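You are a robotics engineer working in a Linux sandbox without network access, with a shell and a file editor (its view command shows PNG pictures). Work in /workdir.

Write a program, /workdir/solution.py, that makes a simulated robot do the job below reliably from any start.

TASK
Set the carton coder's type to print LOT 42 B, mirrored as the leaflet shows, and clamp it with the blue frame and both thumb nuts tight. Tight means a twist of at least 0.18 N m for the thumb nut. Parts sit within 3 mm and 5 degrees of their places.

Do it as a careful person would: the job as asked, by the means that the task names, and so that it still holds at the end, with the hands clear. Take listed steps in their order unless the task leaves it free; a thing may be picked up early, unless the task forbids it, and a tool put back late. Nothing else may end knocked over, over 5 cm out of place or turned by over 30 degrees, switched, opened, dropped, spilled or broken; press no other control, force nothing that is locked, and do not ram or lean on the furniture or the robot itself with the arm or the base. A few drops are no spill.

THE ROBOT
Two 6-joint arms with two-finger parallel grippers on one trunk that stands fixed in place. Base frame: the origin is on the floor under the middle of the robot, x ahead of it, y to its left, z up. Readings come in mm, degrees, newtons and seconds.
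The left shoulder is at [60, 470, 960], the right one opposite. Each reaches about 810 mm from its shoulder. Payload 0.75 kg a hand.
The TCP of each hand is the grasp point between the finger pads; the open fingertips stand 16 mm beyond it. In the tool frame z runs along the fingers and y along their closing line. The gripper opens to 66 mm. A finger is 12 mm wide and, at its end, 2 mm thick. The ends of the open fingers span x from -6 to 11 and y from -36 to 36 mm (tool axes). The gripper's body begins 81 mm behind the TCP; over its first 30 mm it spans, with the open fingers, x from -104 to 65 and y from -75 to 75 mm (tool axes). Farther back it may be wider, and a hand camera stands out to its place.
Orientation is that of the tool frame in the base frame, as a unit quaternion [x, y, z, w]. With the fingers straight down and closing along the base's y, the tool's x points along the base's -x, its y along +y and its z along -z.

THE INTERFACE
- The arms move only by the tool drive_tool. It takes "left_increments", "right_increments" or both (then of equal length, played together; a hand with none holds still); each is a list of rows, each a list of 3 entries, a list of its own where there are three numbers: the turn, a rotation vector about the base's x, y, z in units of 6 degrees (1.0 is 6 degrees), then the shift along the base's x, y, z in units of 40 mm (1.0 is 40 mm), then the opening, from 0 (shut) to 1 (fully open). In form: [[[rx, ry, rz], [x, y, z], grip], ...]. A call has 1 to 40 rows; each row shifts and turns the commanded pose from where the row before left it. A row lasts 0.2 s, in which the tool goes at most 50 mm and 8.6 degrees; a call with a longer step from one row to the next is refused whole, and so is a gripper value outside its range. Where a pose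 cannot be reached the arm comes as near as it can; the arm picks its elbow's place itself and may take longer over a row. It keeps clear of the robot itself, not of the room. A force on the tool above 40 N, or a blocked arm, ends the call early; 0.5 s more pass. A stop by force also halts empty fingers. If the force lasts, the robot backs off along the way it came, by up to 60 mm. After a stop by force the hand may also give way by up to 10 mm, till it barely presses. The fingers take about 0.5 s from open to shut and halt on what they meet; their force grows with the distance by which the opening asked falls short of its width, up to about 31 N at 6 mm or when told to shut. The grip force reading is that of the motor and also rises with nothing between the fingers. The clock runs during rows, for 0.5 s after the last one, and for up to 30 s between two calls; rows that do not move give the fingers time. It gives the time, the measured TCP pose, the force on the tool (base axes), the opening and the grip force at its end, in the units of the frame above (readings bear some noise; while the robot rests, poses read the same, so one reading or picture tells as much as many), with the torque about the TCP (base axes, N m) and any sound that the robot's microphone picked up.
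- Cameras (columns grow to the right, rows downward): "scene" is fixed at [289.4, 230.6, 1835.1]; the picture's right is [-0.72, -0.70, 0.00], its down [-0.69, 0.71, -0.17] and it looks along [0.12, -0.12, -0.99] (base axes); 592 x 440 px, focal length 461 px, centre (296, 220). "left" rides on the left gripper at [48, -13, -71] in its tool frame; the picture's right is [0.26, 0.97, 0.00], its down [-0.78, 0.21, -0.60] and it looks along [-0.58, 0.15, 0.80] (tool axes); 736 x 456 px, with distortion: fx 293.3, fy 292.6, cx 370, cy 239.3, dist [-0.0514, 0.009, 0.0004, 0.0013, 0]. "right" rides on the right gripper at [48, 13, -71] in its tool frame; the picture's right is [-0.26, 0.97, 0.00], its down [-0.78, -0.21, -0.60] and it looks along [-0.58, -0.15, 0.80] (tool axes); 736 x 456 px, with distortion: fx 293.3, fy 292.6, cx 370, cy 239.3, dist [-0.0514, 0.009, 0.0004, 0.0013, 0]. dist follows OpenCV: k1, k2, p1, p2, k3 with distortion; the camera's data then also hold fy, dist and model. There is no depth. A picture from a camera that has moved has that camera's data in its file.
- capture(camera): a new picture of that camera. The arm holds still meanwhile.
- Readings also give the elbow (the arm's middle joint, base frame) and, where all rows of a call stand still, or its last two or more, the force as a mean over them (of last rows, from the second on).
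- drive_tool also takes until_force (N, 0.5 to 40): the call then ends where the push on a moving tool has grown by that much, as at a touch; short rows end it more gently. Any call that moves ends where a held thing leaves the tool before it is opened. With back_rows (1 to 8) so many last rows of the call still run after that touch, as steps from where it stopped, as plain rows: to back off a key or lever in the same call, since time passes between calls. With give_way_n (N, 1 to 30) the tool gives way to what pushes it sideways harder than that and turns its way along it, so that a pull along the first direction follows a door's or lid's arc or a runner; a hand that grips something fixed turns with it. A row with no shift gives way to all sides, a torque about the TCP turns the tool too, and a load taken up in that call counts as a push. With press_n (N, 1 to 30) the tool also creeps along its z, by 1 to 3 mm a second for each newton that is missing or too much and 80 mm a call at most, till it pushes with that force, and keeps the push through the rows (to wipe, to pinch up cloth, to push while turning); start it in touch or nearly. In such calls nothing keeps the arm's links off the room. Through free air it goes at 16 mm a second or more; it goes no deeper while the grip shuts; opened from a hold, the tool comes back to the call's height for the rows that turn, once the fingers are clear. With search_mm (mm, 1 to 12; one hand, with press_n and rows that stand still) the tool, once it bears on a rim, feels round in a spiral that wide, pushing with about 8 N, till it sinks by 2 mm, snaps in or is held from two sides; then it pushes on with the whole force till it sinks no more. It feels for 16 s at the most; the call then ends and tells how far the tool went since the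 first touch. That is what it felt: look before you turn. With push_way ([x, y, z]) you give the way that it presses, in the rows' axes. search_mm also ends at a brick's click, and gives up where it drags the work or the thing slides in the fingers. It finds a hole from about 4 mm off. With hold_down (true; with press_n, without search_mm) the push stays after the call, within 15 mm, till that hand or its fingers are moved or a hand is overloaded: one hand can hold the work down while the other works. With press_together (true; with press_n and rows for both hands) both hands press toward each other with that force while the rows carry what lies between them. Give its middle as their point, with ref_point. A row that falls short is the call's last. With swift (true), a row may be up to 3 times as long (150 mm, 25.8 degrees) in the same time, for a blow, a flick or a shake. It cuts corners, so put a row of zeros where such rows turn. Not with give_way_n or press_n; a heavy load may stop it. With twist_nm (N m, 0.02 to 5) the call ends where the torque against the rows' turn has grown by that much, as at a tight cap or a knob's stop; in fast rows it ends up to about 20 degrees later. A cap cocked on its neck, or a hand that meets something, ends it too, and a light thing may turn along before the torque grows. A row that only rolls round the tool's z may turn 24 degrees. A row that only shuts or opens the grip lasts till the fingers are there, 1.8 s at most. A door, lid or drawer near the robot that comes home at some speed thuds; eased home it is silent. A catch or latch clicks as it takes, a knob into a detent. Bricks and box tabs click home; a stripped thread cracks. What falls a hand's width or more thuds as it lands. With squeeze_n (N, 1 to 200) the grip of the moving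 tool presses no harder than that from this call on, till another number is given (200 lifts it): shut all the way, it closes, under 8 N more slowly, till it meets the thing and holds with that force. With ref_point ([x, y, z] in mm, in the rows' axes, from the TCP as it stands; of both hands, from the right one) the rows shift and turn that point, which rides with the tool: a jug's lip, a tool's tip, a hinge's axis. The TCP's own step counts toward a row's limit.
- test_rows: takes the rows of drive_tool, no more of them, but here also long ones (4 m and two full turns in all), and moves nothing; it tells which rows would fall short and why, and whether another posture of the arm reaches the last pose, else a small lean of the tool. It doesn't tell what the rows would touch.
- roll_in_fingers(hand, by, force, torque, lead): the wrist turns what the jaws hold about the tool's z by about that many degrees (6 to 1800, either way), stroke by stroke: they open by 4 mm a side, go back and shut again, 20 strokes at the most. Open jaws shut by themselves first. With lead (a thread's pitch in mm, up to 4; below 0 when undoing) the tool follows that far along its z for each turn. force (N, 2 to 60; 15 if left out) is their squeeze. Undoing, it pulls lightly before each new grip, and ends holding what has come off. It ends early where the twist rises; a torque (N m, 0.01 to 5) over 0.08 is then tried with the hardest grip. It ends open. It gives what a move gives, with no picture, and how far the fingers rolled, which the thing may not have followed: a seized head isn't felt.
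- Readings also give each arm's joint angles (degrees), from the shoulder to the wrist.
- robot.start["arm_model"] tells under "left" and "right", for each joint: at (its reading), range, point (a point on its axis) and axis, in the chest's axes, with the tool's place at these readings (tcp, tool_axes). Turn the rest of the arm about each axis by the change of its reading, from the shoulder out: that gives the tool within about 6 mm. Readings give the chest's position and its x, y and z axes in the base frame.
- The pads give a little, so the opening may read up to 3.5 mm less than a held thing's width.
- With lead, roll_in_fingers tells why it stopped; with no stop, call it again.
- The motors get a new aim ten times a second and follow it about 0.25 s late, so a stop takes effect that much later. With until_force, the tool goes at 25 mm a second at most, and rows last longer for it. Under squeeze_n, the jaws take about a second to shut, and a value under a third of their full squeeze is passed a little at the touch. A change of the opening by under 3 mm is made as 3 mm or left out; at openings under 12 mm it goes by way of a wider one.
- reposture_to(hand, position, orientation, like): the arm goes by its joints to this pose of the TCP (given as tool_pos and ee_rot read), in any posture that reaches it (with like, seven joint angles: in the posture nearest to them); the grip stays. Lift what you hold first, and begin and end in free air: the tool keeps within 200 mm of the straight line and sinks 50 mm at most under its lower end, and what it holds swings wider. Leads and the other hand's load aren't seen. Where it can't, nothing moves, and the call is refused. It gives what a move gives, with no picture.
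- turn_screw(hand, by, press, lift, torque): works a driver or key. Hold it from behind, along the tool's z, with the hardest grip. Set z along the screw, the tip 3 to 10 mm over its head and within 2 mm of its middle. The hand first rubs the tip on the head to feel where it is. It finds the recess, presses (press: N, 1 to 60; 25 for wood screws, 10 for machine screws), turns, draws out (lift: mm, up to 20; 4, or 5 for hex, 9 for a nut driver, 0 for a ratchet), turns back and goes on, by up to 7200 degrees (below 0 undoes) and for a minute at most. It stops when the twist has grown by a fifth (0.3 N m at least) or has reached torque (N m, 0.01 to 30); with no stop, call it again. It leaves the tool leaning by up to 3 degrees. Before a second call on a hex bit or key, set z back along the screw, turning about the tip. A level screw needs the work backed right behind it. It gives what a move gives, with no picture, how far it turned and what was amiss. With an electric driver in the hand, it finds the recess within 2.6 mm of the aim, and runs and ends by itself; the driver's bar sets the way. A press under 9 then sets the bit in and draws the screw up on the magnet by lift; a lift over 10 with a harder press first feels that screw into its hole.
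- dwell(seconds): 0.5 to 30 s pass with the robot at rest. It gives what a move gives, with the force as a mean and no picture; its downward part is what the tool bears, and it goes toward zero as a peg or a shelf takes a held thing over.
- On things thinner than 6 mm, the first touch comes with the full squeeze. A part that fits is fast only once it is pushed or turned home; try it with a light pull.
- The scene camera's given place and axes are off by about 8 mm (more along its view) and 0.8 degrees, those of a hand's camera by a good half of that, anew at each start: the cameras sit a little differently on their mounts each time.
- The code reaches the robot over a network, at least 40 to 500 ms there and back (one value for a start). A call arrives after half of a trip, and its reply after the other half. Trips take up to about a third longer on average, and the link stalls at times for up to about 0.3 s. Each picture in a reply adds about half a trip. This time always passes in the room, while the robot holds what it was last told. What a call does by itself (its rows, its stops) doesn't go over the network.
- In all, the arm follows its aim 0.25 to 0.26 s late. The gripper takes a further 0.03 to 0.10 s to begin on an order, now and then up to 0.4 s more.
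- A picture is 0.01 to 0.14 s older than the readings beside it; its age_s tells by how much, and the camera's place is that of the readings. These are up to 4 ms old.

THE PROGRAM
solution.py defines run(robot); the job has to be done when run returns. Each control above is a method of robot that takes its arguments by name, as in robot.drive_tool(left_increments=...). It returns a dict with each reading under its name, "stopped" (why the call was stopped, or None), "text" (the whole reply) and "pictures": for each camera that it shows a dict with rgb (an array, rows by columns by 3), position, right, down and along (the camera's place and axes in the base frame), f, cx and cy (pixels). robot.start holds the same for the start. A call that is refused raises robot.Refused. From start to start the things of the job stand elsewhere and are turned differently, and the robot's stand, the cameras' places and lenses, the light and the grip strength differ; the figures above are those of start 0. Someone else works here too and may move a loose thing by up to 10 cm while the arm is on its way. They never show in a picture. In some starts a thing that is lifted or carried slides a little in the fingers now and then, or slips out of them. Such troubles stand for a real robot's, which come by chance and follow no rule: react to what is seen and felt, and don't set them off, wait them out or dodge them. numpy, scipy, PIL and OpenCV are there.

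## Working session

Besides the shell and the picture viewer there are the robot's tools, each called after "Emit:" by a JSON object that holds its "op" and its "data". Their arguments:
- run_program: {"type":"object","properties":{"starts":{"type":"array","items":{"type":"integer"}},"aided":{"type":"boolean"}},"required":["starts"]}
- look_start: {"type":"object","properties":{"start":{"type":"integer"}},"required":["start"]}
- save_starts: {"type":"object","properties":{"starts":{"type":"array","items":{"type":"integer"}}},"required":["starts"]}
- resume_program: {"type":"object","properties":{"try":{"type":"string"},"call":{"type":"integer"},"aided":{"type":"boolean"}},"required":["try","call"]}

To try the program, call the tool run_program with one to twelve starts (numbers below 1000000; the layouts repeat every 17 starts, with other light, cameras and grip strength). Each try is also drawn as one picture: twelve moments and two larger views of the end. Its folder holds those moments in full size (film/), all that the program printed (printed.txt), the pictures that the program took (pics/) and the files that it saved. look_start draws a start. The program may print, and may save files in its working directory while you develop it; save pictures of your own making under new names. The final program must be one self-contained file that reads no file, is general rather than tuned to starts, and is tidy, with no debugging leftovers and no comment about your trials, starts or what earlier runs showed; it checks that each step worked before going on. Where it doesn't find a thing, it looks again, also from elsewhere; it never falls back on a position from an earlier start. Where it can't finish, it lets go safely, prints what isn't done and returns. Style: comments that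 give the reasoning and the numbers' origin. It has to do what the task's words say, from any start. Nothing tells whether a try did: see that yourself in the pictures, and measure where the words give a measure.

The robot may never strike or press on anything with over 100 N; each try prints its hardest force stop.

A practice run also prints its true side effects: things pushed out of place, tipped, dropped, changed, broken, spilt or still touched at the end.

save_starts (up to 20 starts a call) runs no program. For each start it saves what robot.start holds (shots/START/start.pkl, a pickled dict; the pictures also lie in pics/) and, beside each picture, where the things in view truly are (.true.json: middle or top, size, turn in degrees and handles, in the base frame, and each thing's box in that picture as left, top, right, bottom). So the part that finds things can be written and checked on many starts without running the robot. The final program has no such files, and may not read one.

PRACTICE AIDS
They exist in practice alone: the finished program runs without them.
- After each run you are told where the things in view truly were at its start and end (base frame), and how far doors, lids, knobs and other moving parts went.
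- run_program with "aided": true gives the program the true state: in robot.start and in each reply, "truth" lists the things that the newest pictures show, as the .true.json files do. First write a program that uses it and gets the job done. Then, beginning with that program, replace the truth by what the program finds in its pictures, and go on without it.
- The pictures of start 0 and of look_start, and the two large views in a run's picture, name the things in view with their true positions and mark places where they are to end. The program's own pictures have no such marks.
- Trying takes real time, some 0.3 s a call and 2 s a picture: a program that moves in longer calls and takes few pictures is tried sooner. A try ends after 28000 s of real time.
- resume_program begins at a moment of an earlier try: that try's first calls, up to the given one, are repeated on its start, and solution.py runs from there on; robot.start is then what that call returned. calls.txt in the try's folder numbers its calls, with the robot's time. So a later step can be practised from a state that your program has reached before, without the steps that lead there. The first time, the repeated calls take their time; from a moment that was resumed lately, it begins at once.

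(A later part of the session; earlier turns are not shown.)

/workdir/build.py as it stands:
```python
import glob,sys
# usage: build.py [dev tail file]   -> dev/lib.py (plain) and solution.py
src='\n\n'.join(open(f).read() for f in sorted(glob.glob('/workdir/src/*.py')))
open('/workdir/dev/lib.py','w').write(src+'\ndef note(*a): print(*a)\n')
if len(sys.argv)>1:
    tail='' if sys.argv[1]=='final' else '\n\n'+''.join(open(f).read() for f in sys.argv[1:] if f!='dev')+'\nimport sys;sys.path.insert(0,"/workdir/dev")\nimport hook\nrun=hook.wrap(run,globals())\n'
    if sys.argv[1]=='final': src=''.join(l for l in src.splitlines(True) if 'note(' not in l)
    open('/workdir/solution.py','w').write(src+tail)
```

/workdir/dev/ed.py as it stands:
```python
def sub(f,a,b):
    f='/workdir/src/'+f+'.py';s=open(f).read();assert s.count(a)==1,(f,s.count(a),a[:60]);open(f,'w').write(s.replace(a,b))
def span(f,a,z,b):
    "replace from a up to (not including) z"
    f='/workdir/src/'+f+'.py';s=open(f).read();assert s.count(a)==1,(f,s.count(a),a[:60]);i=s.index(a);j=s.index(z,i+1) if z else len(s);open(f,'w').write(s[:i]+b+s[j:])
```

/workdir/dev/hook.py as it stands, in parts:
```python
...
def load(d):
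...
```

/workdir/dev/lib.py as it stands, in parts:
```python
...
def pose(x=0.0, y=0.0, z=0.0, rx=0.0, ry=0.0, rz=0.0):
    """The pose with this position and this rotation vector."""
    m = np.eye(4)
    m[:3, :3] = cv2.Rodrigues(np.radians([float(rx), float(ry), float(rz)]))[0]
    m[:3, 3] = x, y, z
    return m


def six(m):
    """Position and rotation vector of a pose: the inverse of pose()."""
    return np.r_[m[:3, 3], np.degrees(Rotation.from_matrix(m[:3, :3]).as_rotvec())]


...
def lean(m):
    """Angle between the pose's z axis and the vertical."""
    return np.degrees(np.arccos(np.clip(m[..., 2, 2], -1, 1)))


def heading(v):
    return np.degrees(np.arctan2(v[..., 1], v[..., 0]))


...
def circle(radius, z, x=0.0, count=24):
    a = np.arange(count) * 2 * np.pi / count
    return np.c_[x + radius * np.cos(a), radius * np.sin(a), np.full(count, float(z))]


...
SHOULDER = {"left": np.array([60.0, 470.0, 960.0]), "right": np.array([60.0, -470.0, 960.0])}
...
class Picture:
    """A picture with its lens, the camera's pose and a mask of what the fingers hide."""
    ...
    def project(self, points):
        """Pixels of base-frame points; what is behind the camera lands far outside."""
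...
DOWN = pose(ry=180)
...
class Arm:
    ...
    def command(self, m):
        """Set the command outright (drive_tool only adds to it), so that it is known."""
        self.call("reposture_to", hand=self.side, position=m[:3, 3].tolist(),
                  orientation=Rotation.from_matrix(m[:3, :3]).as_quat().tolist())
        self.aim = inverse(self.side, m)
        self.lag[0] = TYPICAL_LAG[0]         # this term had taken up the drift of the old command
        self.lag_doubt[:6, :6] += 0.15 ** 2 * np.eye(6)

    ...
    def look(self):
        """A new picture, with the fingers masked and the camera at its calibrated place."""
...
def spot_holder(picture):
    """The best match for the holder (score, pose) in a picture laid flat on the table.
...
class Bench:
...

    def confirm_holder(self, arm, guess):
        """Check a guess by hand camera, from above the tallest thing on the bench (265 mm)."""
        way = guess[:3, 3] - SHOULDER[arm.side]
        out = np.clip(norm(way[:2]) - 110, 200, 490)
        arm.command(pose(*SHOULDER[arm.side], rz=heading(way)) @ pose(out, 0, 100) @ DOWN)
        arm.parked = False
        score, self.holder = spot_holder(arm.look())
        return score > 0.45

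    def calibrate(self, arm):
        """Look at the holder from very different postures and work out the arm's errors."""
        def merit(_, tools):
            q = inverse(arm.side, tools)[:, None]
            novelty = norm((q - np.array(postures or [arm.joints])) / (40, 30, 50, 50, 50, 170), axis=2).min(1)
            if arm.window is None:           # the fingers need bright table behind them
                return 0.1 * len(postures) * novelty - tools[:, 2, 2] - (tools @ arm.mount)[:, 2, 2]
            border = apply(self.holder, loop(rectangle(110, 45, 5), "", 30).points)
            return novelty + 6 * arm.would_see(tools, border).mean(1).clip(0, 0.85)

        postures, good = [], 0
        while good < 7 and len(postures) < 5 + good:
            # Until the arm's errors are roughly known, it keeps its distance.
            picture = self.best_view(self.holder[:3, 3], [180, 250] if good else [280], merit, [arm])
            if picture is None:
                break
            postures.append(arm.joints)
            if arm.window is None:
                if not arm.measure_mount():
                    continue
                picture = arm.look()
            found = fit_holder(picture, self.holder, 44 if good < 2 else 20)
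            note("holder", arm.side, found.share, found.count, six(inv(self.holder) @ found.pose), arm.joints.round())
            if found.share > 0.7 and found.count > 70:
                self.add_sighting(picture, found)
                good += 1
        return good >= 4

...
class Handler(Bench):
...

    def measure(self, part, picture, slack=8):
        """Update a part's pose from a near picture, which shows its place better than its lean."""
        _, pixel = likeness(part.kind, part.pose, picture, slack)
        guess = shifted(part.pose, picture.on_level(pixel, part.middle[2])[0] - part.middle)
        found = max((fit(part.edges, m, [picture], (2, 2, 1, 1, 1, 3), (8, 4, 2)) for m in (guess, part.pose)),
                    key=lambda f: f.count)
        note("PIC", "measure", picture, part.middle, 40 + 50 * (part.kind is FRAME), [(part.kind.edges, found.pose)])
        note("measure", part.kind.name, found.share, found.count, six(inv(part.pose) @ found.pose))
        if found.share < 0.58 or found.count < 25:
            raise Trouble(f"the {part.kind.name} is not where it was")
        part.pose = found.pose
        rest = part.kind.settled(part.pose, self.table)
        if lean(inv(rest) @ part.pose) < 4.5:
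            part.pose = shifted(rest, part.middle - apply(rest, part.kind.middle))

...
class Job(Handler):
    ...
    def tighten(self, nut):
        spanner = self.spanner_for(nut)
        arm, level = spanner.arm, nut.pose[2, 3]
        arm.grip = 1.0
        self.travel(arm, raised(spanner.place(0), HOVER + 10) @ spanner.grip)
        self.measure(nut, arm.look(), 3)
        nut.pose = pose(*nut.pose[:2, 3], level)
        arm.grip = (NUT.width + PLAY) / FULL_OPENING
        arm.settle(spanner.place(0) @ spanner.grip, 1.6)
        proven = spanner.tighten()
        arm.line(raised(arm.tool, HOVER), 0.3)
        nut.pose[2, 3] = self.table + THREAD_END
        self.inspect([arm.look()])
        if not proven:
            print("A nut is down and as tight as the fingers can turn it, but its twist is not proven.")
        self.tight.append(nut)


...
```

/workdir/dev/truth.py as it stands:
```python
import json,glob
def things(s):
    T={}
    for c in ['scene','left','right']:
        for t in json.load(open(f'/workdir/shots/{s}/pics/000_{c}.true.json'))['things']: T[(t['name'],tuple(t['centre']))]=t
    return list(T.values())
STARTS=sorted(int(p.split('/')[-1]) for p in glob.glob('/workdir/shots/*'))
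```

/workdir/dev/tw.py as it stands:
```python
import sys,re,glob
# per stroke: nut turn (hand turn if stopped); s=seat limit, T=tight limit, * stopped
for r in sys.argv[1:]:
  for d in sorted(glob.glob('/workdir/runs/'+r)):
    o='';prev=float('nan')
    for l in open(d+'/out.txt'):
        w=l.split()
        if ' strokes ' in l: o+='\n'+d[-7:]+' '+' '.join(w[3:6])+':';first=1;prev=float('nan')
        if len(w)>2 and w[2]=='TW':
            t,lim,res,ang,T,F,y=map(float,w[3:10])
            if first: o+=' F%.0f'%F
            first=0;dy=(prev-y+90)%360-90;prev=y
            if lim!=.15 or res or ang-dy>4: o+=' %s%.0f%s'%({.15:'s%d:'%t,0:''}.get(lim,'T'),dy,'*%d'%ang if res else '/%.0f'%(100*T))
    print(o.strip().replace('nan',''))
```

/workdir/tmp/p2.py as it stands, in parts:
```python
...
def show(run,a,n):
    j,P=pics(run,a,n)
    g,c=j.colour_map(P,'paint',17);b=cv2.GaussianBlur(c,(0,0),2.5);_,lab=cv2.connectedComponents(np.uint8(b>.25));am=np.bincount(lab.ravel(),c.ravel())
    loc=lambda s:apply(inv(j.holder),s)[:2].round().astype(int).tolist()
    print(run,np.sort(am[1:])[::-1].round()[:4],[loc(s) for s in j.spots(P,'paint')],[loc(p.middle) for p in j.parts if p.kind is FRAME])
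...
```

Emit:
{"op": "run_program", "data": {"starts": [160,61,146,52,53,54], "aided": true}}

```text
start 160: the program ran to its end; ended at 1504 s after 682 calls; force stops 0; side effects: none; picture: runs/037_start160/film.png
truly, at the start (base frame, mm): letter b type block middle [486.0, 52.0, 772.0], turned -89.0 degrees; figure two type block middle [484.0, -24.0, 772.0], turned -76.0 degrees; figure four type block middle [412.0, -101.0, 772.0], turned -172.0 degrees; word lot type block middle [407.0, 106.0, 772.0], turned 97.0 degrees; clamp frame middle [322.0, -362.0, 773.0], turned -88.0 degrees; thumb nut middle [414.0, -38.0, 770.0], turned -41.0 degrees; thumb nut middle [275.0, 21.0, 770.0], turned 27.0 degrees; letter a type block middle [342.0, 53.0, 780.0], turned -88.0 degrees; figure one type block middle [346.0, -62.0, 780.0], turned -88.0 degrees; type board middle [345.0, -47.0, 762.0], turned -88.0 degrees; leaflet middle [547.0, -533.0, 891.0], turned -133.0 degrees; figure seven type block middle [349.0, -153.0, 780.0], turned -88.0 degrees; frame rest middle [322.0, -362.0, 764.0], turned -88.0 degrees; rear open box tuck flap middle [705.0, -297.0, 930.0], turned to 62.0 degrees (shut 10.0, open 80.0); type holder middle [487.0, -217.0, 780.0], turned -88.0 degrees; marker cap middle [584.0, 86.0, 767.0], turned 10.0 degrees
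truly, at the end (base frame, mm): letter b type block middle [484.0, -138.0, 786.0], turned -88.0 degrees; figure two type block middle [485.0, -155.0, 786.0], turned -88.0 degrees; figure four type block middle [485.0, -170.0, 786.0], turned -88.0 degrees; word lot type block middle [486.0, -196.0, 786.0], turned -88.0 degrees; clamp frame middle [486.0, -172.0, 783.0], turned -88.0 degrees; thumb nut middle [488.0, -242.0, 798.0], turned -175.0 degrees; thumb nut middle [483.0, -102.0, 798.0], turned 121.0 degrees; frame rest middle [320.0, -362.0, 764.0], turned -87.0 degrees; leaflet middle [547.0, -533.0, 891.0], turned -133.0 degrees; figure seven type block middle [349.0, -153.0, 780.0], turned -88.0 degrees
truly, parts that move: rear open box tuck flap turns from 10 (shut) to 80 (open) degrees: 62 at the start, 62 to 62 on the way, 62 at the end; rear open box lid turns from 0 (shut) to 115 (open) degrees: 115 at the start, 115 to 115 on the way, 115 at the end; rear open box left dust flap turns from 0 (shut) to 150 (open) degrees: 112 at the start, 112 to 112 on the way, 112 at the end; rear open box right dust flap turns from 0 (shut) to 150 (open) degrees: 112 at the start, 112 to 112 on the way, 112 at the end
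Trying again: the right arm halted: stopped in row 5 (right hand): the held thing left the tool; the commanded pose is now the measured one
Trying again: the right arm halted: stopped in row 7 (right hand): the held thing left the tool; the commanded pose is now the measured one
Trying again: the nut is not where it was
Trying again: the nut is not where it was

start 61: the program ran to its end; ended at 89 s after 44 calls; force stops 0; side effects: none; picture: runs/037_start61/film.png
truly, at the start (base frame, mm): letter b type block middle [268.0, 106.0, 764.0], turned 149.0 degrees; figure two type block middle [403.0, 247.0, 764.0], turned 97.0 degrees; figure four type block middle [473.0, 134.0, 764.0], turned -117.0 degrees; word lot type block middle [492.0, -111.0, 769.0], turned 162.0 degrees; clamp frame middle [579.0, -236.0, 765.0], turned -29.0 degrees; thumb nut middle [448.0, -185.0, 762.0], turned -79.0 degrees; thumb nut middle [431.0, 75.0, 762.0], turned -13.0 degrees; figure seven type block middle [442.0, -59.0, 772.0], turned -58.0 degrees; letter a type block middle [332.0, 115.0, 772.0], turned -58.0 degrees; figure one type block middle [394.0, 18.0, 772.0], turned -58.0 degrees; type board middle [386.0, 30.0, 754.0], turned -58.0 degrees; type holder middle [591.0, -69.0, 772.0], turned -57.0 degrees; marker cap middle [518.0, 240.0, 758.0], turned 41.0 degrees; marker pen middle [553.0, 201.0, 759.0], turned 41.0 degrees; frame rest middle [579.0, -236.0, 756.0], turned -29.0 degrees
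truly, at the end (base frame, mm): letter b type block middle [268.0, 106.0, 764.0], turned 149.0 degrees; figure two type block middle [403.0, 247.0, 764.0], turned 97.0 degrees; figure four type block middle [473.0, 134.0, 764.0], turned -117.0 degrees; word lot type block middle [492.0, -111.0, 769.0], turned 162.0 degrees; clamp frame middle [579.0, -236.0, 765.0], turned -29.0 degrees; thumb nut middle [448.0, -185.0, 762.0], turned -79.0 degrees; thumb nut middle [431.0, 75.0, 762.0], turned -13.0 degrees
truly, parts that move: rear open box tuck flap turns from 10 (shut) to 80 (open) degrees: 62 at the start, 62 to 62 on the way, 62 at the end
Giving up: the type holder is not to be seen.  Not done: the LOT is not in its place, the 4 is not in its place, the 2 is not in its place, the B is not in its place, the frame is not in its place, the nut is not in its place, the nut is not in its place, a nut is not tight, a nut is not tight.

start 146: the program ran to its end; ended at 86 s after 44 calls; force stops 0; side effects: none; picture: runs/037_start146/film.png
truly, at the start (base frame, mm): letter b type block middle [268.0, 106.0, 763.0], turned 149.0 degrees; figure two type block middle [403.0, 248.0, 763.0], turned 97.0 degrees; figure four type block middle [473.0, 134.0, 763.0], turned -117.0 degrees; word lot type block middle [492.0, -111.0, 768.0], turned 162.0 degrees; clamp frame middle [579.0, -236.0, 764.0], turned -29.0 degrees; thumb nut middle [449.0, -185.0, 761.0], turned -78.0 degrees; thumb nut middle [431.0, 75.0, 761.0], turned -13.0 degrees; letter a type block middle [332.0, 115.0, 771.0], turned -58.0 degrees; figure seven type block middle [442.0, -59.0, 771.0], turned -58.0 degrees; figure one type block middle [394.0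, 18.0, 771.0], turned -58.0 degrees; type board middle [386.0, 30.0, 753.0], turned -58.0 degrees; marker cap middle [518.0, 240.0, 757.0], turned 41.0 degrees; marker pen middle [553.0, 202.0, 758.0], turned 41.0 degrees; frame rest middle [579.0, -236.0, 755.0], turned -29.0 degrees; type holder middle [591.0, -69.0, 771.0], turned -57.0 degrees; packing slip middle [609.0, 343.0, 750.0], turned 117.0 degrees
truly, at the end (base frame, mm): letter b type block middle [268.0, 106.0, 763.0], turned 149.0 degrees; figure two type block middle [403.0, 248.0, 763.0], turned 97.0 degrees; figure four type block middle [473.0, 134.0, 763.0], turned -117.0 degrees; word lot type block middle [492.0, -111.0, 768.0], turned 162.0 degrees; clamp frame middle [579.0, -236.0, 764.0], turned -29.0 degrees; thumb nut middle [449.0, -185.0, 761.0], turned -78.0 degrees; thumb nut middle [431.0, 75.0, 761.0], turned -13.0 degrees
truly, parts that move: rear open box tuck flap turns from 10 (shut) to 80 (open) degrees: 62 at the start, 62 to 62 on the way, 62 at the end
Giving up: the type holder is not to be seen.  Not done: the LOT is not in its place, the 4 is not in its place, the 2 is not in its place, the B is not in its place, the frame is not in its place, the nut is not in its place, the nut is not in its place, a nut is not tight, a nut is not tight.

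start 52: the program ran to its end; ended at 1429 s after 685 calls; force stops 0; side effects: none; picture: runs/037_start52/film.png
truly, at the start (base frame, mm): letter b type block middle [510.0, 46.0, 759.0], turned -119.0 degrees; figure two type block middle [463.0, 118.0, 759.0], turned -29.0 degrees; figure four type block middle [452.0, -96.0, 761.0], turned -109.0 degrees; word lot type block middle [312.0, 143.0, 759.0], turned 81.0 degrees; clamp frame middle [365.0, -240.0, 760.0], turned -69.0 degrees; thumb nut middle [487.0, 286.0, 757.0], turned 19.0 degrees; thumb nut middle [482.0, 218.0, 757.0], turned -107.0 degrees; frame rest middle [365.0, -240.0, 751.0], turned -69.0 degrees; figure seven type block middle [367.0, -50.0, 767.0], turned -90.0 degrees; figure one type block middle [366.0, 41.0, 767.0], turned -90.0 degrees; letter a type block middle [365.0, 156.0, 767.0], turned -90.0 degrees; type board middle [366.0, 56.0, 749.0], turned -90.0 degrees; type holder middle [502.0, -118.0, 767.0], turned -90.0 degrees; leaflet middle [553.0, -436.0, 878.0], turned -135.0 degrees; rear open box tuck flap middle [718.0, -205.0, 917.0], turned to 62.0 degrees (shut 10.0, open 80.0); rear open box lid middle [737.0, -202.0, 861.0], turned to 115.0 degrees (shut 0.0, open 115.0)
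truly, at the end (base frame, mm): letter b type block middle [502.0, -39.0, 773.0], turned -90.0 degrees; figure two type block middle [502.0, -55.0, 773.0], turned -90.0 degrees; figure four type block middle [502.0, -70.0, 773.0], turned -90.0 degrees; word lot type block middle [502.0, -96.0, 773.0], turned -90.0 degrees; clamp frame middle [503.0, -73.0, 770.0], turned 90.0 degrees; thumb nut middle [501.0, -3.0, 785.0], turned -179.0 degrees; thumb nut middle [502.0, -143.0, 785.0], turned -106.0 degrees; leaflet middle [553.0, -436.0, 878.0], turned -135.0 degrees; frame rest middle [366.0, -241.0, 751.0], turned -69.0 degrees; letter a type block middle [365.0, 156.0, 767.0], turned -90.0 degrees
truly, parts that move: rear open box tuck flap turns from 10 (shut) to 80 (open) degrees: 62 at the start, 62 to 62 on the way, 62 at the end; rear open box lid turns from 0 (shut) to 115 (open) degrees: 115 at the start, 115 to 115 on the way, 115 at the end; rear open box right dust flap turns from 0 (shut) to 150 (open) degrees: 112 at the start, 112 to 112 on the way, 112 at the end

start 53: the program ran to its end; ended at 1546 s after 590 calls; force stops 0; side effects: none; picture: runs/037_start53/film.png
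truly, at the start (base frame, mm): letter b type block middle [367.0, -79.0, 779.0], turned 40.0 degrees; figure two type block middle [432.0, 119.0, 771.0], turned 112.0 degrees; figure four type block middle [291.0, -78.0, 771.0], turned -99.0 degrees; word lot type block middle [503.0, 137.0, 771.0], turned -72.0 degrees; clamp frame middle [364.0, -211.0, 772.0], turned -75.0 degrees; thumb nut middle [410.0, 204.0, 769.0], turned 64.0 degrees; thumb nut middle [266.0, 66.0, 769.0], turned -175.0 degrees; figure one type block middle [334.0, 43.0, 779.0], turned -84.0 degrees; letter a type block middle [322.0, 157.0, 779.0], turned -84.0 degrees; type board middle [333.0, 58.0, 761.0], turned -84.0 degrees; leaflet middle [576.0, -386.0, 890.0], turned -127.0 degrees; figure seven type block middle [344.0, -47.0, 779.0], turned -84.0 degrees; type holder middle [484.0, -77.0, 779.0], turned -82.0 degrees; marker pen middle [565.0, 184.0, 766.0], turned 16.0 degrees; marker cap middle [549.0, 234.0, 765.0], turned 16.0 degrees; frame rest middle [364.0, -211.0, 763.0], turned -75.0 degrees
truly, at the end (base frame, mm): letter b type block middle [473.0, 1.0, 784.0], turned -82.0 degrees; figure two type block middle [475.0, -16.0, 784.0], turned -82.0 degrees; figure four type block middle [478.0, -31.0, 784.0], turned -82.0 degrees; word lot type block middle [481.0, -57.0, 784.0], turned -82.0 degrees; clamp frame middle [478.0, -32.0, 782.0], turned 98.0 degrees; thumb nut middle [468.0, 36.0, 797.0], turned -176.0 degrees; thumb nut middle [487.0, -102.0, 797.0], turned 43.0 degrees; leaflet middle [576.0, -386.0, 890.0], turned -127.0 degrees; frame rest middle [363.0, -212.0, 763.0], turned -75.0 degrees; letter a type block middle [322.0, 157.0, 779.0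], turned -84.0 degrees
truly, parts that move: rear open box tuck flap turns from 10 (shut) to 80 (open) degrees: 62 at the start, 62 to 62 on the way, 62 at the end; rear open box lid turns from 0 (shut) to 115 (open) degrees: 115 at the start, 115 to 115 on the way, 115 at the end; rear open box right dust flap turns from 0 (shut) to 150 (open) degrees: 112 at the start, 112 to 112 on the way, 112 at the end
Trying again: the right arm halted: stopped in row 7 (right hand): the held thing left the tool; the commanded pose is now the measured one

start 54: the program ran to its end; ended at 1513 s after 657 calls; force stops 0; side effects: none; picture: runs/037_start54/film.png
truly, at the start (base frame, mm): letter b type block middle [458.0, 53.0, 768.0], turned 38.0 degrees; figure two type block middle [547.0, 26.0, 768.0], turned -71.0 degrees; figure four type block middle [563.0, 80.0, 768.0], turned -143.0 degrees; word lot type block middle [434.0, 210.0, 768.0], turned 150.0 degrees; clamp frame middle [318.0, -279.0, 770.0], turned -91.0 degrees; thumb nut middle [465.0, 105.0, 767.0], turned 141.0 degrees; thumb nut middle [406.0, -188.0, 767.0], turned -30.0 degrees; figure one type block middle [370.0, -2.0, 776.0], turned -98.0 degrees; letter a type block middle [386.0, 112.0, 776.0], turned -98.0 degrees; type board middle [372.0, 13.0, 759.0], turned -98.0 degrees; figure seven type block middle [358.0, -92.0, 776.0], turned -98.0 degrees; type holder middle [482.0, -179.0, 776.0], turned -98.0 degrees; frame rest middle [318.0, -279.0, 761.0], turned -91.0 degrees; leaflet middle [487.0, -500.0, 887.0], turned -143.0 degrees; rear open box tuck flap middle [684.0, -295.0, 926.0], turned to 62.0 degrees (shut 10.0, open 80.0); marker pen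 middle [631.0, 51.0, 764.0], turned 0.0 degrees
truly, at the end (base frame, mm): letter b type block middle [493.0, -100.0, 782.0], turned -98.0 degrees; figure two type block middle [491.0, -116.0, 782.0], turned -98.0 degrees; figure four type block middle [489.0, -131.0, 782.0], turned -98.0 degrees; word lot type block middle [486.0, -157.0, 782.0], turned -98.0 degrees; clamp frame middle [489.0, -134.0, 779.0], turned 82.0 degrees; thumb nut middle [498.0, -64.0, 794.0], turned 8.0 degrees; thumb nut middle [479.0, -203.0, 794.0], turned 176.0 degrees; leaflet middle [487.0, -500.0, 887.0], turned -143.0 degrees; frame rest middle [317.0, -279.0, 761.0], turned -91.0 degrees
truly, parts that move: rear open box tuck flap turns from 10 (shut) to 80 (open) degrees: 62 at the start, 62 to 62 on the way, 62 at the end; rear open box lid turns from 0 (shut) to 115 (open) degrees: 115 at the start, 115 to 115 on the way, 115 at the end; rear open box right dust flap turns from 0 (shut) to 150 (open) degrees: 112 at the start, 112 to 112 on the way, 112 at the end; rear open box left dust flap turns from 0 (shut) to 150 (open) degrees: 112 at the start, 112 to 112 on the way, 112 at the end
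```

```bash
cd /workdir && cut -c1-200 runs/037_start61/out.txt | head -30; head -50 runs/037_start61/calls.txt | cut -c1-150; ls runs/037_start61/pics | tr '\n' ' '; python3 dev/tw.py '037*' | cut -c1-200
```

```text
[44 89s]  GIVE UP Traceback (most recent call last):
  File "solution.py", line 2097, in run
    job.find_holder()
    ~~~~~~~~~~~~~~~^^
  File "solution.py", line 1238, in find_holder
    raise Trouble("the type holder is not to be seen")
<run_path>.Trouble: the type holder is not to be seen

[44 89s] STATE end ['the LOT is not in its place', 'the 4 is not in its place', 'the 2 is not in its place', 'the B is not in its place', 'the frame is not in its place', 'the nut is not in its place'
1 1.9 s reposture_to
2 3.8 s reposture_to
3 4.0 s capture
4 9.2 s reposture_to
5 9.4 s capture
6 14.6 s reposture_to
7 16.5 s reposture_to
8 16.7 s capture
9 18.9 s reposture_to
10 23.9 s reposture_to
11 24.1 s capture
12 29.0 s reposture_to
13 31.0 s reposture_to
14 31.1 s capture
15 33.2 s reposture_to
16 36.7 s reposture_to
17 38.1 s reposture_to
18 38.2 s capture
19 39.7 s reposture_to
20 44.7 s reposture_to
21 44.8 s capture
22 49.9 s reposture_to
23 51.3 s reposture_to
24 51.5 s capture
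25 52.9 s reposture_to
26 57.4 s reposture_to
27 57.6 s capture
28 62.3 s reposture_to
29 63.6 s reposture_to
30 63.8 s capture
31 65.2 s reposture_to
32 68.8 s reposture_to
33 70.1 s reposture_to
34 70.3 s capture
35 71.7 s reposture_to
36 75.2 s reposture_to
37 76.7 s reposture_to
38 76.9 s capture
39 78.6 s reposture_to
40 82.1 s reposture_to
41 83.6 s reposture_to
42 83.8 s capture
43 85.5 s reposture_to
44 89.0 s reposture_to
000_left.json 000_left.png 000_right.json 000_right.png 000_scene.json 000_scene.png 003_scene.json 003_scene.png 006_right.json 006_right.png 010_left.json 010_left.png 014_right.json 014_right.png 018_right.json 018_right.png 023_left.json 023_left.png 027_left.json 027_left.png 031_right.json 031_right.png 035_right.json 035_right.png 039_left.json 039_left.png 044_right.json 044_right.png 049_left.json 049_left.png 054_right.json 054_right.png 
tart160 right 0.00 180: F33 s2244:10*13 s2246:-1*2 5/33 6/35 3/43 5/40 1/29 1/17 1/41 1/33 1/30 T0*6 1/38 1/30 1/27 1/45 1/38 1/31
tart160 right 0.00 180:
tart160 right 0.00 180:
tart160 right 0.00 180: F34 s2181:23*22 s2184:3*3 16/40 14/45 6/45 11/43 2/40 1/29 0/53 1/45 1/35 T0*12 0/51 1/43 0/36 1/50 0/42 1/39
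start52 right 0.00 180: F30 s2241:10*10 s2246:5*4 13/45 5/50 3/45 1/23 0/39 2/54 1/26 0/25 1/49 T0*1 1/33 1/28 0/34 1/30 1/23 0/28
start52 right -22.50 60: F30 s2136:17/16 s2164:5*4 s2170:6*6 14/39 6/41 6/41 15/51 5/52 5/35 1/19 0/38 0/53 T0*1 1/25 0/33 0/54 3/29 0/17 0/39
start53 right 0.00 180: F33 s2226:18*18 s2229:3*3 15/43 5/48 4/54 1/32 1/26 1/45 1/35 1/32 0/38 T0*2 1/39 1/31 0/32 1/37 0/34 1/22
start53 left -15.00 120: F33 s2168:9*9 s2171:2*3 14/32 7/30 6/28 14/44 6/43 5/46 14/59 7/57 5/60 T0*1 1/22 0/31 1/56 0/27 0/36 1/55
start54 right 0.00 180: F26 s2218:10*11 s2225:5*7 9/33 4/30 2/24 7/48 1/34 2/35 0/39 1/47 1/42 T0*3 1/42 0/43 1/39 1/31 0/52 1/41
start54 right -15.00 90: F26 s2160:18/24 s2165:7*6 s2174:7*8 9/30 6/38 5/39 16/42 6/46 5/49 3/26 0/22 0/45 T0*1 6/42 1/30 0/26 0/42 1/31 0/22
```

```bash
cd /workdir && cat > tmp/fh.py <<'E'
import sys;sys.path.insert(0,'dev')
import numpy as np,cv2,hook
from lib import *
np.set_printoptions(suppress=True,precision=2)
I=[]
for n,(name,k,r) in enumerate(hook.load('runs/037_start61')):
    if name=='capture':
        p=Picture(r['pictures'][k['camera']]);s,m=spot_holder(p);print(n,k['camera'],round(s,2),six(m)[[0,1,5]],p.camera[:3,3])
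        if n in(3,5,8,11):
            im=p.rgb[...,::-1].copy();cv2.circle(im,tuple(p.project(m[:3,3]).astype(int).tolist()),6,(0,0,255),2);I.append(cv2.resize(im,(736,456)))
cv2.imwrite('tmp/a.png',np.vstack([np.hstack(I[:2]),np.hstack(I[2:])]))
E
python3 tmp/fh.py
```

```text
3 scene 0.63 [582. -32. -54.] [ 284.5 -167.7 1841.9]
5 right 0.42 [555. -44. -54.] [ 391.9 -176.4 1122.9]
8 left 0.53 [549. -20. -60.] [ 200.2  251.7 1134.6]
11 right 0.41 [558. -41. -60.] [ 380.4 -163.6 1122.5]
14 right 0.34 [ 522.  715. -108.] [ 201.5 -249.8 1135.4]
18 left 0.36 [ 852.  322. -144.] [ 290.2  351.1 1134.3]
21 left 0.41 [546. -26. -60.] [ 491.   378.3 1122.2]
24 right 0.35 [ 792. -902.  126.] [ 292.1 -350.1 1135.7]
27 right 0.31 [549. -23. -60.] [ 448.1 -454.9 1123.9]
30 left 0.27 [ 627.  925. -114.] [ 318.6  478.6 1134.8]
34 right 0.26 [ 504. -281. -108.] [ 321.1 -478.6 1135.7]
38 left 0.29 [309. 736.  30.] [ 279.2  607.5 1134.6]
42 right 0.29 [ 756. -911.  144.] [ 281.8 -608.  1135.7]
```

View /workdir/tmp/a.png

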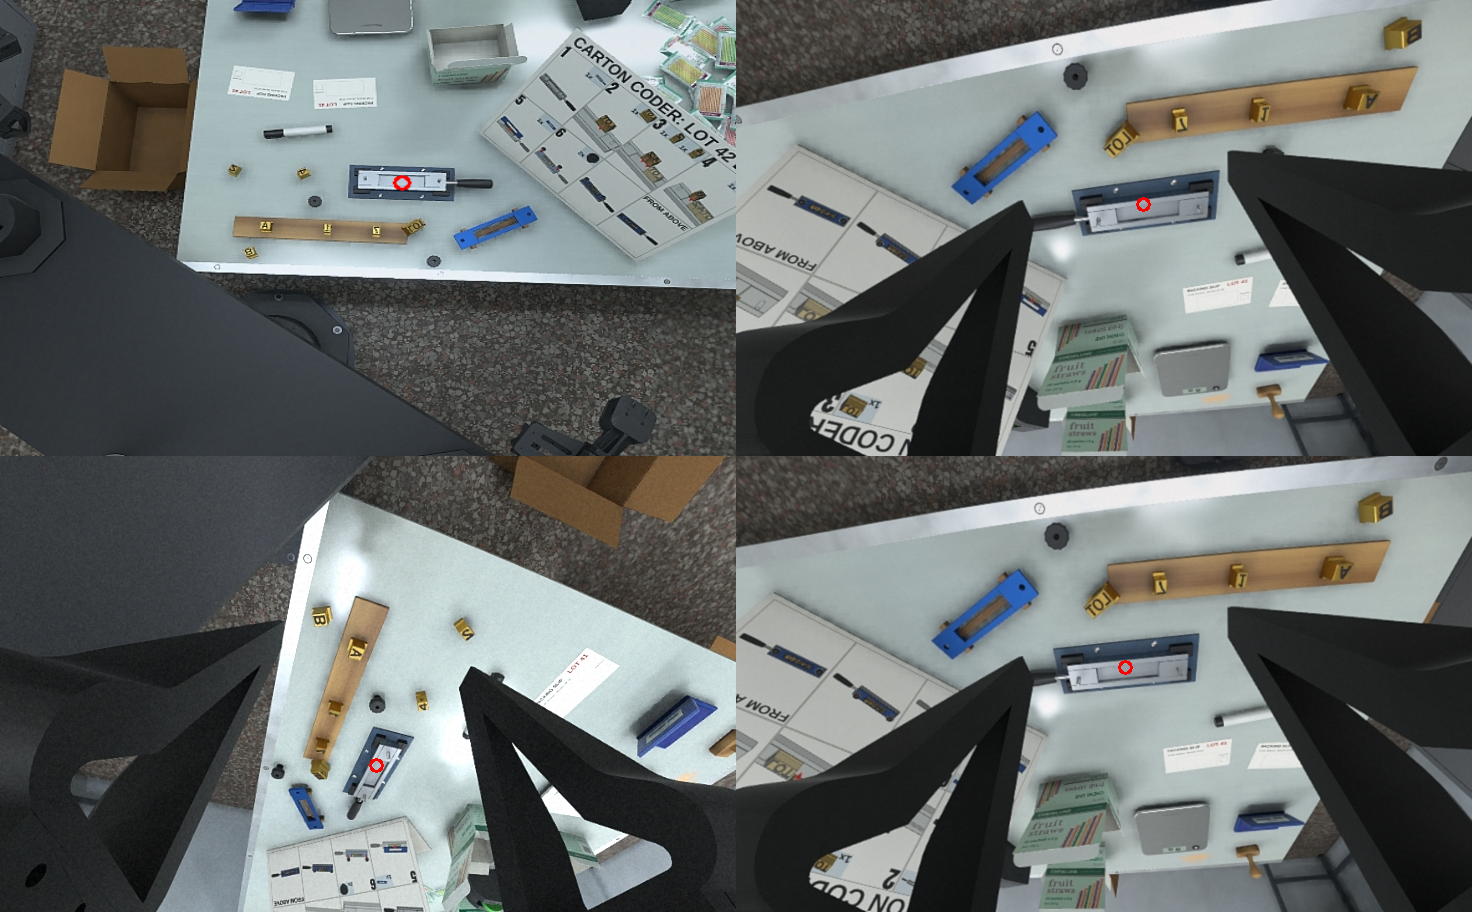

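```bash
cd /workdir && python3 - <<'E'
import sys;sys.path.insert(0,'dev')
from ed import *
span('e_bench','''    def confirm_holder''','''    def calibrate''','''    def confirm_holder(self, arm, guess):
        """Check a guess by hand camera, from above the tallest thing on the bench (265 mm).

        Short of reach, the hand leans outward, so that its fingers still hide nothing.
        """
        way = guess[:3, 3] - SHOULDER[arm.side]
        far = norm(way[:2]) - 110
        out = np.clip(far, 200, 490)
        arm.command(pose(*SHOULDER[arm.side], rz=heading(way)) @ pose(out, 0, 100) @ DOWN
                    @ pose(ry=np.clip((out - far) / 5, -25, 0)))
        arm.parked = False
        score, self.holder = spot_holder(arm.look())
        off = six(inv(guess) @ self.holder)
        return score > 0.45 or score > 0.35 and norm(off[:3]) < 60 and abs(off[5]) < 20

''')
E
./o 037_start160 'TW|at grip|STATE|REPLY|spot|hold|sight|seat' 9000 | grep -n -B3 -A6 "nut is not" | cut -c1-150; ./v 037_start160 'v0(4[4-9]|5).*(measure)' 4
```

```text
63-[515 1110s] inspect nut 0.87 [0.93 -0.55 -0.08 -1.02 -0.6 0.92] 0.88
64-[515 1110s] strokes right 0.00 180 0.25
65-[517 1114s] measure nut 0.51 37 [0.3 -0.31 -0.87 -0.25 0.11 0.72]
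66:[517 1114s] TROUBLE the nut is not where it was
67-[521 1119s] inspect nut 0.68 [0.25 0.96 0.37 0.95 -0.21 -0.05] 0.68
68-[521 1119s] strokes right 0.00 180 0.25
69-[523 1123s] measure nut 0.57 41 [0.47 0.06 -0.3 0.04 -0.03 -0.58]
70:[523 1123s] TROUBLE the nut is not where it was
71-[527 1128s] inspect nut 0.87 [0.06 0.11 -0.43 -0.28 -0.34 -5.44] 0.85
72-[527 1128s] strokes right 0.00 180 0.25
73-[529 1132s] measure nut 0.89 64 [0.81 0.56 0.29 0.01 -0.22 0.56]
74-[681 1499s] inspect nut 0.86 [-1.69 -0.01 -0.48 -0.03 2.56 -1.12] 0.86
4
```

View /workdir/tmp/a.png

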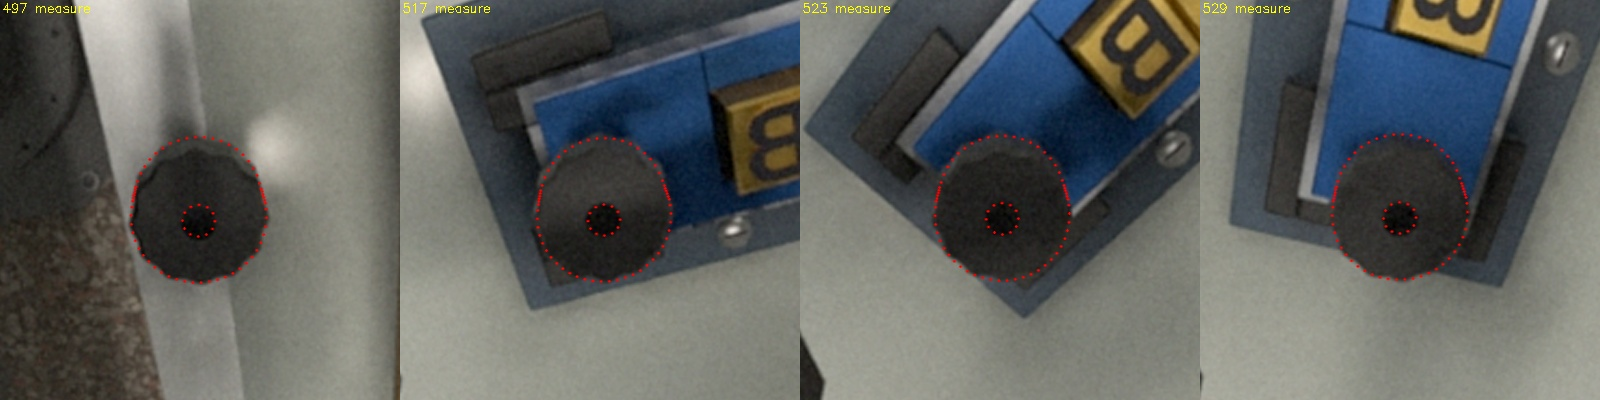

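```bash
cd /workdir && python3 - <<'E'
import sys;sys.path.insert(0,'dev')
from ed import *
sub('f_hand','''    def measure(self, part, picture, slack=8):
        """Update a part's pose from a near picture, which shows its place better than its lean."""''','''    def measure(self, part, picture, slack=8, least=0.58):
        """Update a part's pose from a near picture, which shows its place better than its lean.

        It may be `slack` mm off, and at `least` this share of its edges has to show.
        """''')
sub('f_hand','found.share < 0.58 or','found.share < least or')
sub('g_job','self.measure(nut, arm.look(), 3)','self.measure(nut, arm.look(), slack=3, least=0.42)       # it is as dark as the nest')
E
python3 build.py dev; cat dev/feas.py | head -40
```

```text
import sys;sys.path.insert(0,'/workdir/dev')
from dbg import *
from truth import *
import lib,types,hook,multiprocessing as mp
lib.note=lambda *a:0
ROOM=hook.restore(vars(lib),'026_start2',207).room
K=dict(BLOCKS,nut=NUT,frame=FRAME)
def make(s):
    j=Job(types.SimpleNamespace(start=pickle.load(open(f'/workdir/shots/{s}/start.pkl','rb'))));T=things(s)
    h=[t for t in T if t['name']=='type holder'][0];j.holder=pose(*h['centre'][:2],h['centre'][2]-22,rz=h['yaw'])@pose(-45);j.workers=j.arms
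    j.room=2*cv2.distanceTransform(np.pad(np.ones(ROOM.shape,np.uint8),1),cv2.DIST_L2,5)[1:-1,1:-1]
    for t in T:
        k=K.get(NAMES.get(t['name'].replace(' type block','')))
        if k: j.parts.append(Part(k,pose(*t['centre'],rz=t['yaw'])@(pose(rx=100) if t['tilt']==100 else pose(ry=90) if t['tilt']==90 else pose())@pose(*-k.middle),1))
        if t['name'] in('type board','frame rest'):
            g=j.work_area(2,4);j.room=np.minimum(j.room,distance(g,[Obstacle(inv(pose(*t['centre'],rz=t['yaw'])),np.array(t['size'])/2)])).astype(np.float32)
    return j
def f(s):
    try: j=make(s)
    except IndexError: return f'{s} no holder'
    o=[]
    def pick(arm,part,g): arm.held,arm.hold,arm.grip_index=part,inv(part.kind.grips[g]),g;o.append('%s%d%s'%(arm.side[0],TILTS[g%len(TILTS)],{0:'',1:'o',1.5:'s',2.5:'so'}[part.kind.risks[g]]))
    def put(arm,tool): arm.held.pose=arm.held.kind.settled(tool@arm.hold,j.table);arm.held=None
    class Done(Exception): pass
    def hover(arm,place):
        p=arm.held;arm.held=None;j.parts.remove(p);j.fitted.append(p);place=place.copy();place[2,3]={NUT:34.4,FRAME:22.4}.get(p.kind,14.4);place[0,3]+=4*(p.kind.stuff=='brass');p.pose=j.holder@place
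        if lean(place)>1: o.append('R')
        if p.kind.stuff=='brass':
            L=sys._getframe(1).f_locals;x=L['stop'];o.append('<'*int(x<L['home']));place[0,3]=x;p.pose=j.holder@place;front=x+L['half']
            for other,x in reversed(L['row']): other.pose=j.holder@pose(max(x,front+other.kind.length/2),0,FLOOR);front+=other.kind.length
        st=strain(arm,p.pose@inv(arm.hold))
        if st>.3: o.append('!%.1f'%st)
        raise Done
    def tighten(n): p=j.spanner_for(n);o.append('[%s%d/%d]'%(p.arm.side[0],round(180-lean(p.grip)),p.longest));j.tight.append(n)
    j.draw_nearer=lambda p:o.append("DRAG");j.free_hands=lambda:0;j.pick,j.put_down,j.hover,j.tighten,j.survey=pick,put,hover,tighten,lambda:0
    j.read_type=lambda *a:0
    for a in j.arms: a.look=lambda:0
    while j.undone():
        try: j.next_step()
        except Done: pass
```

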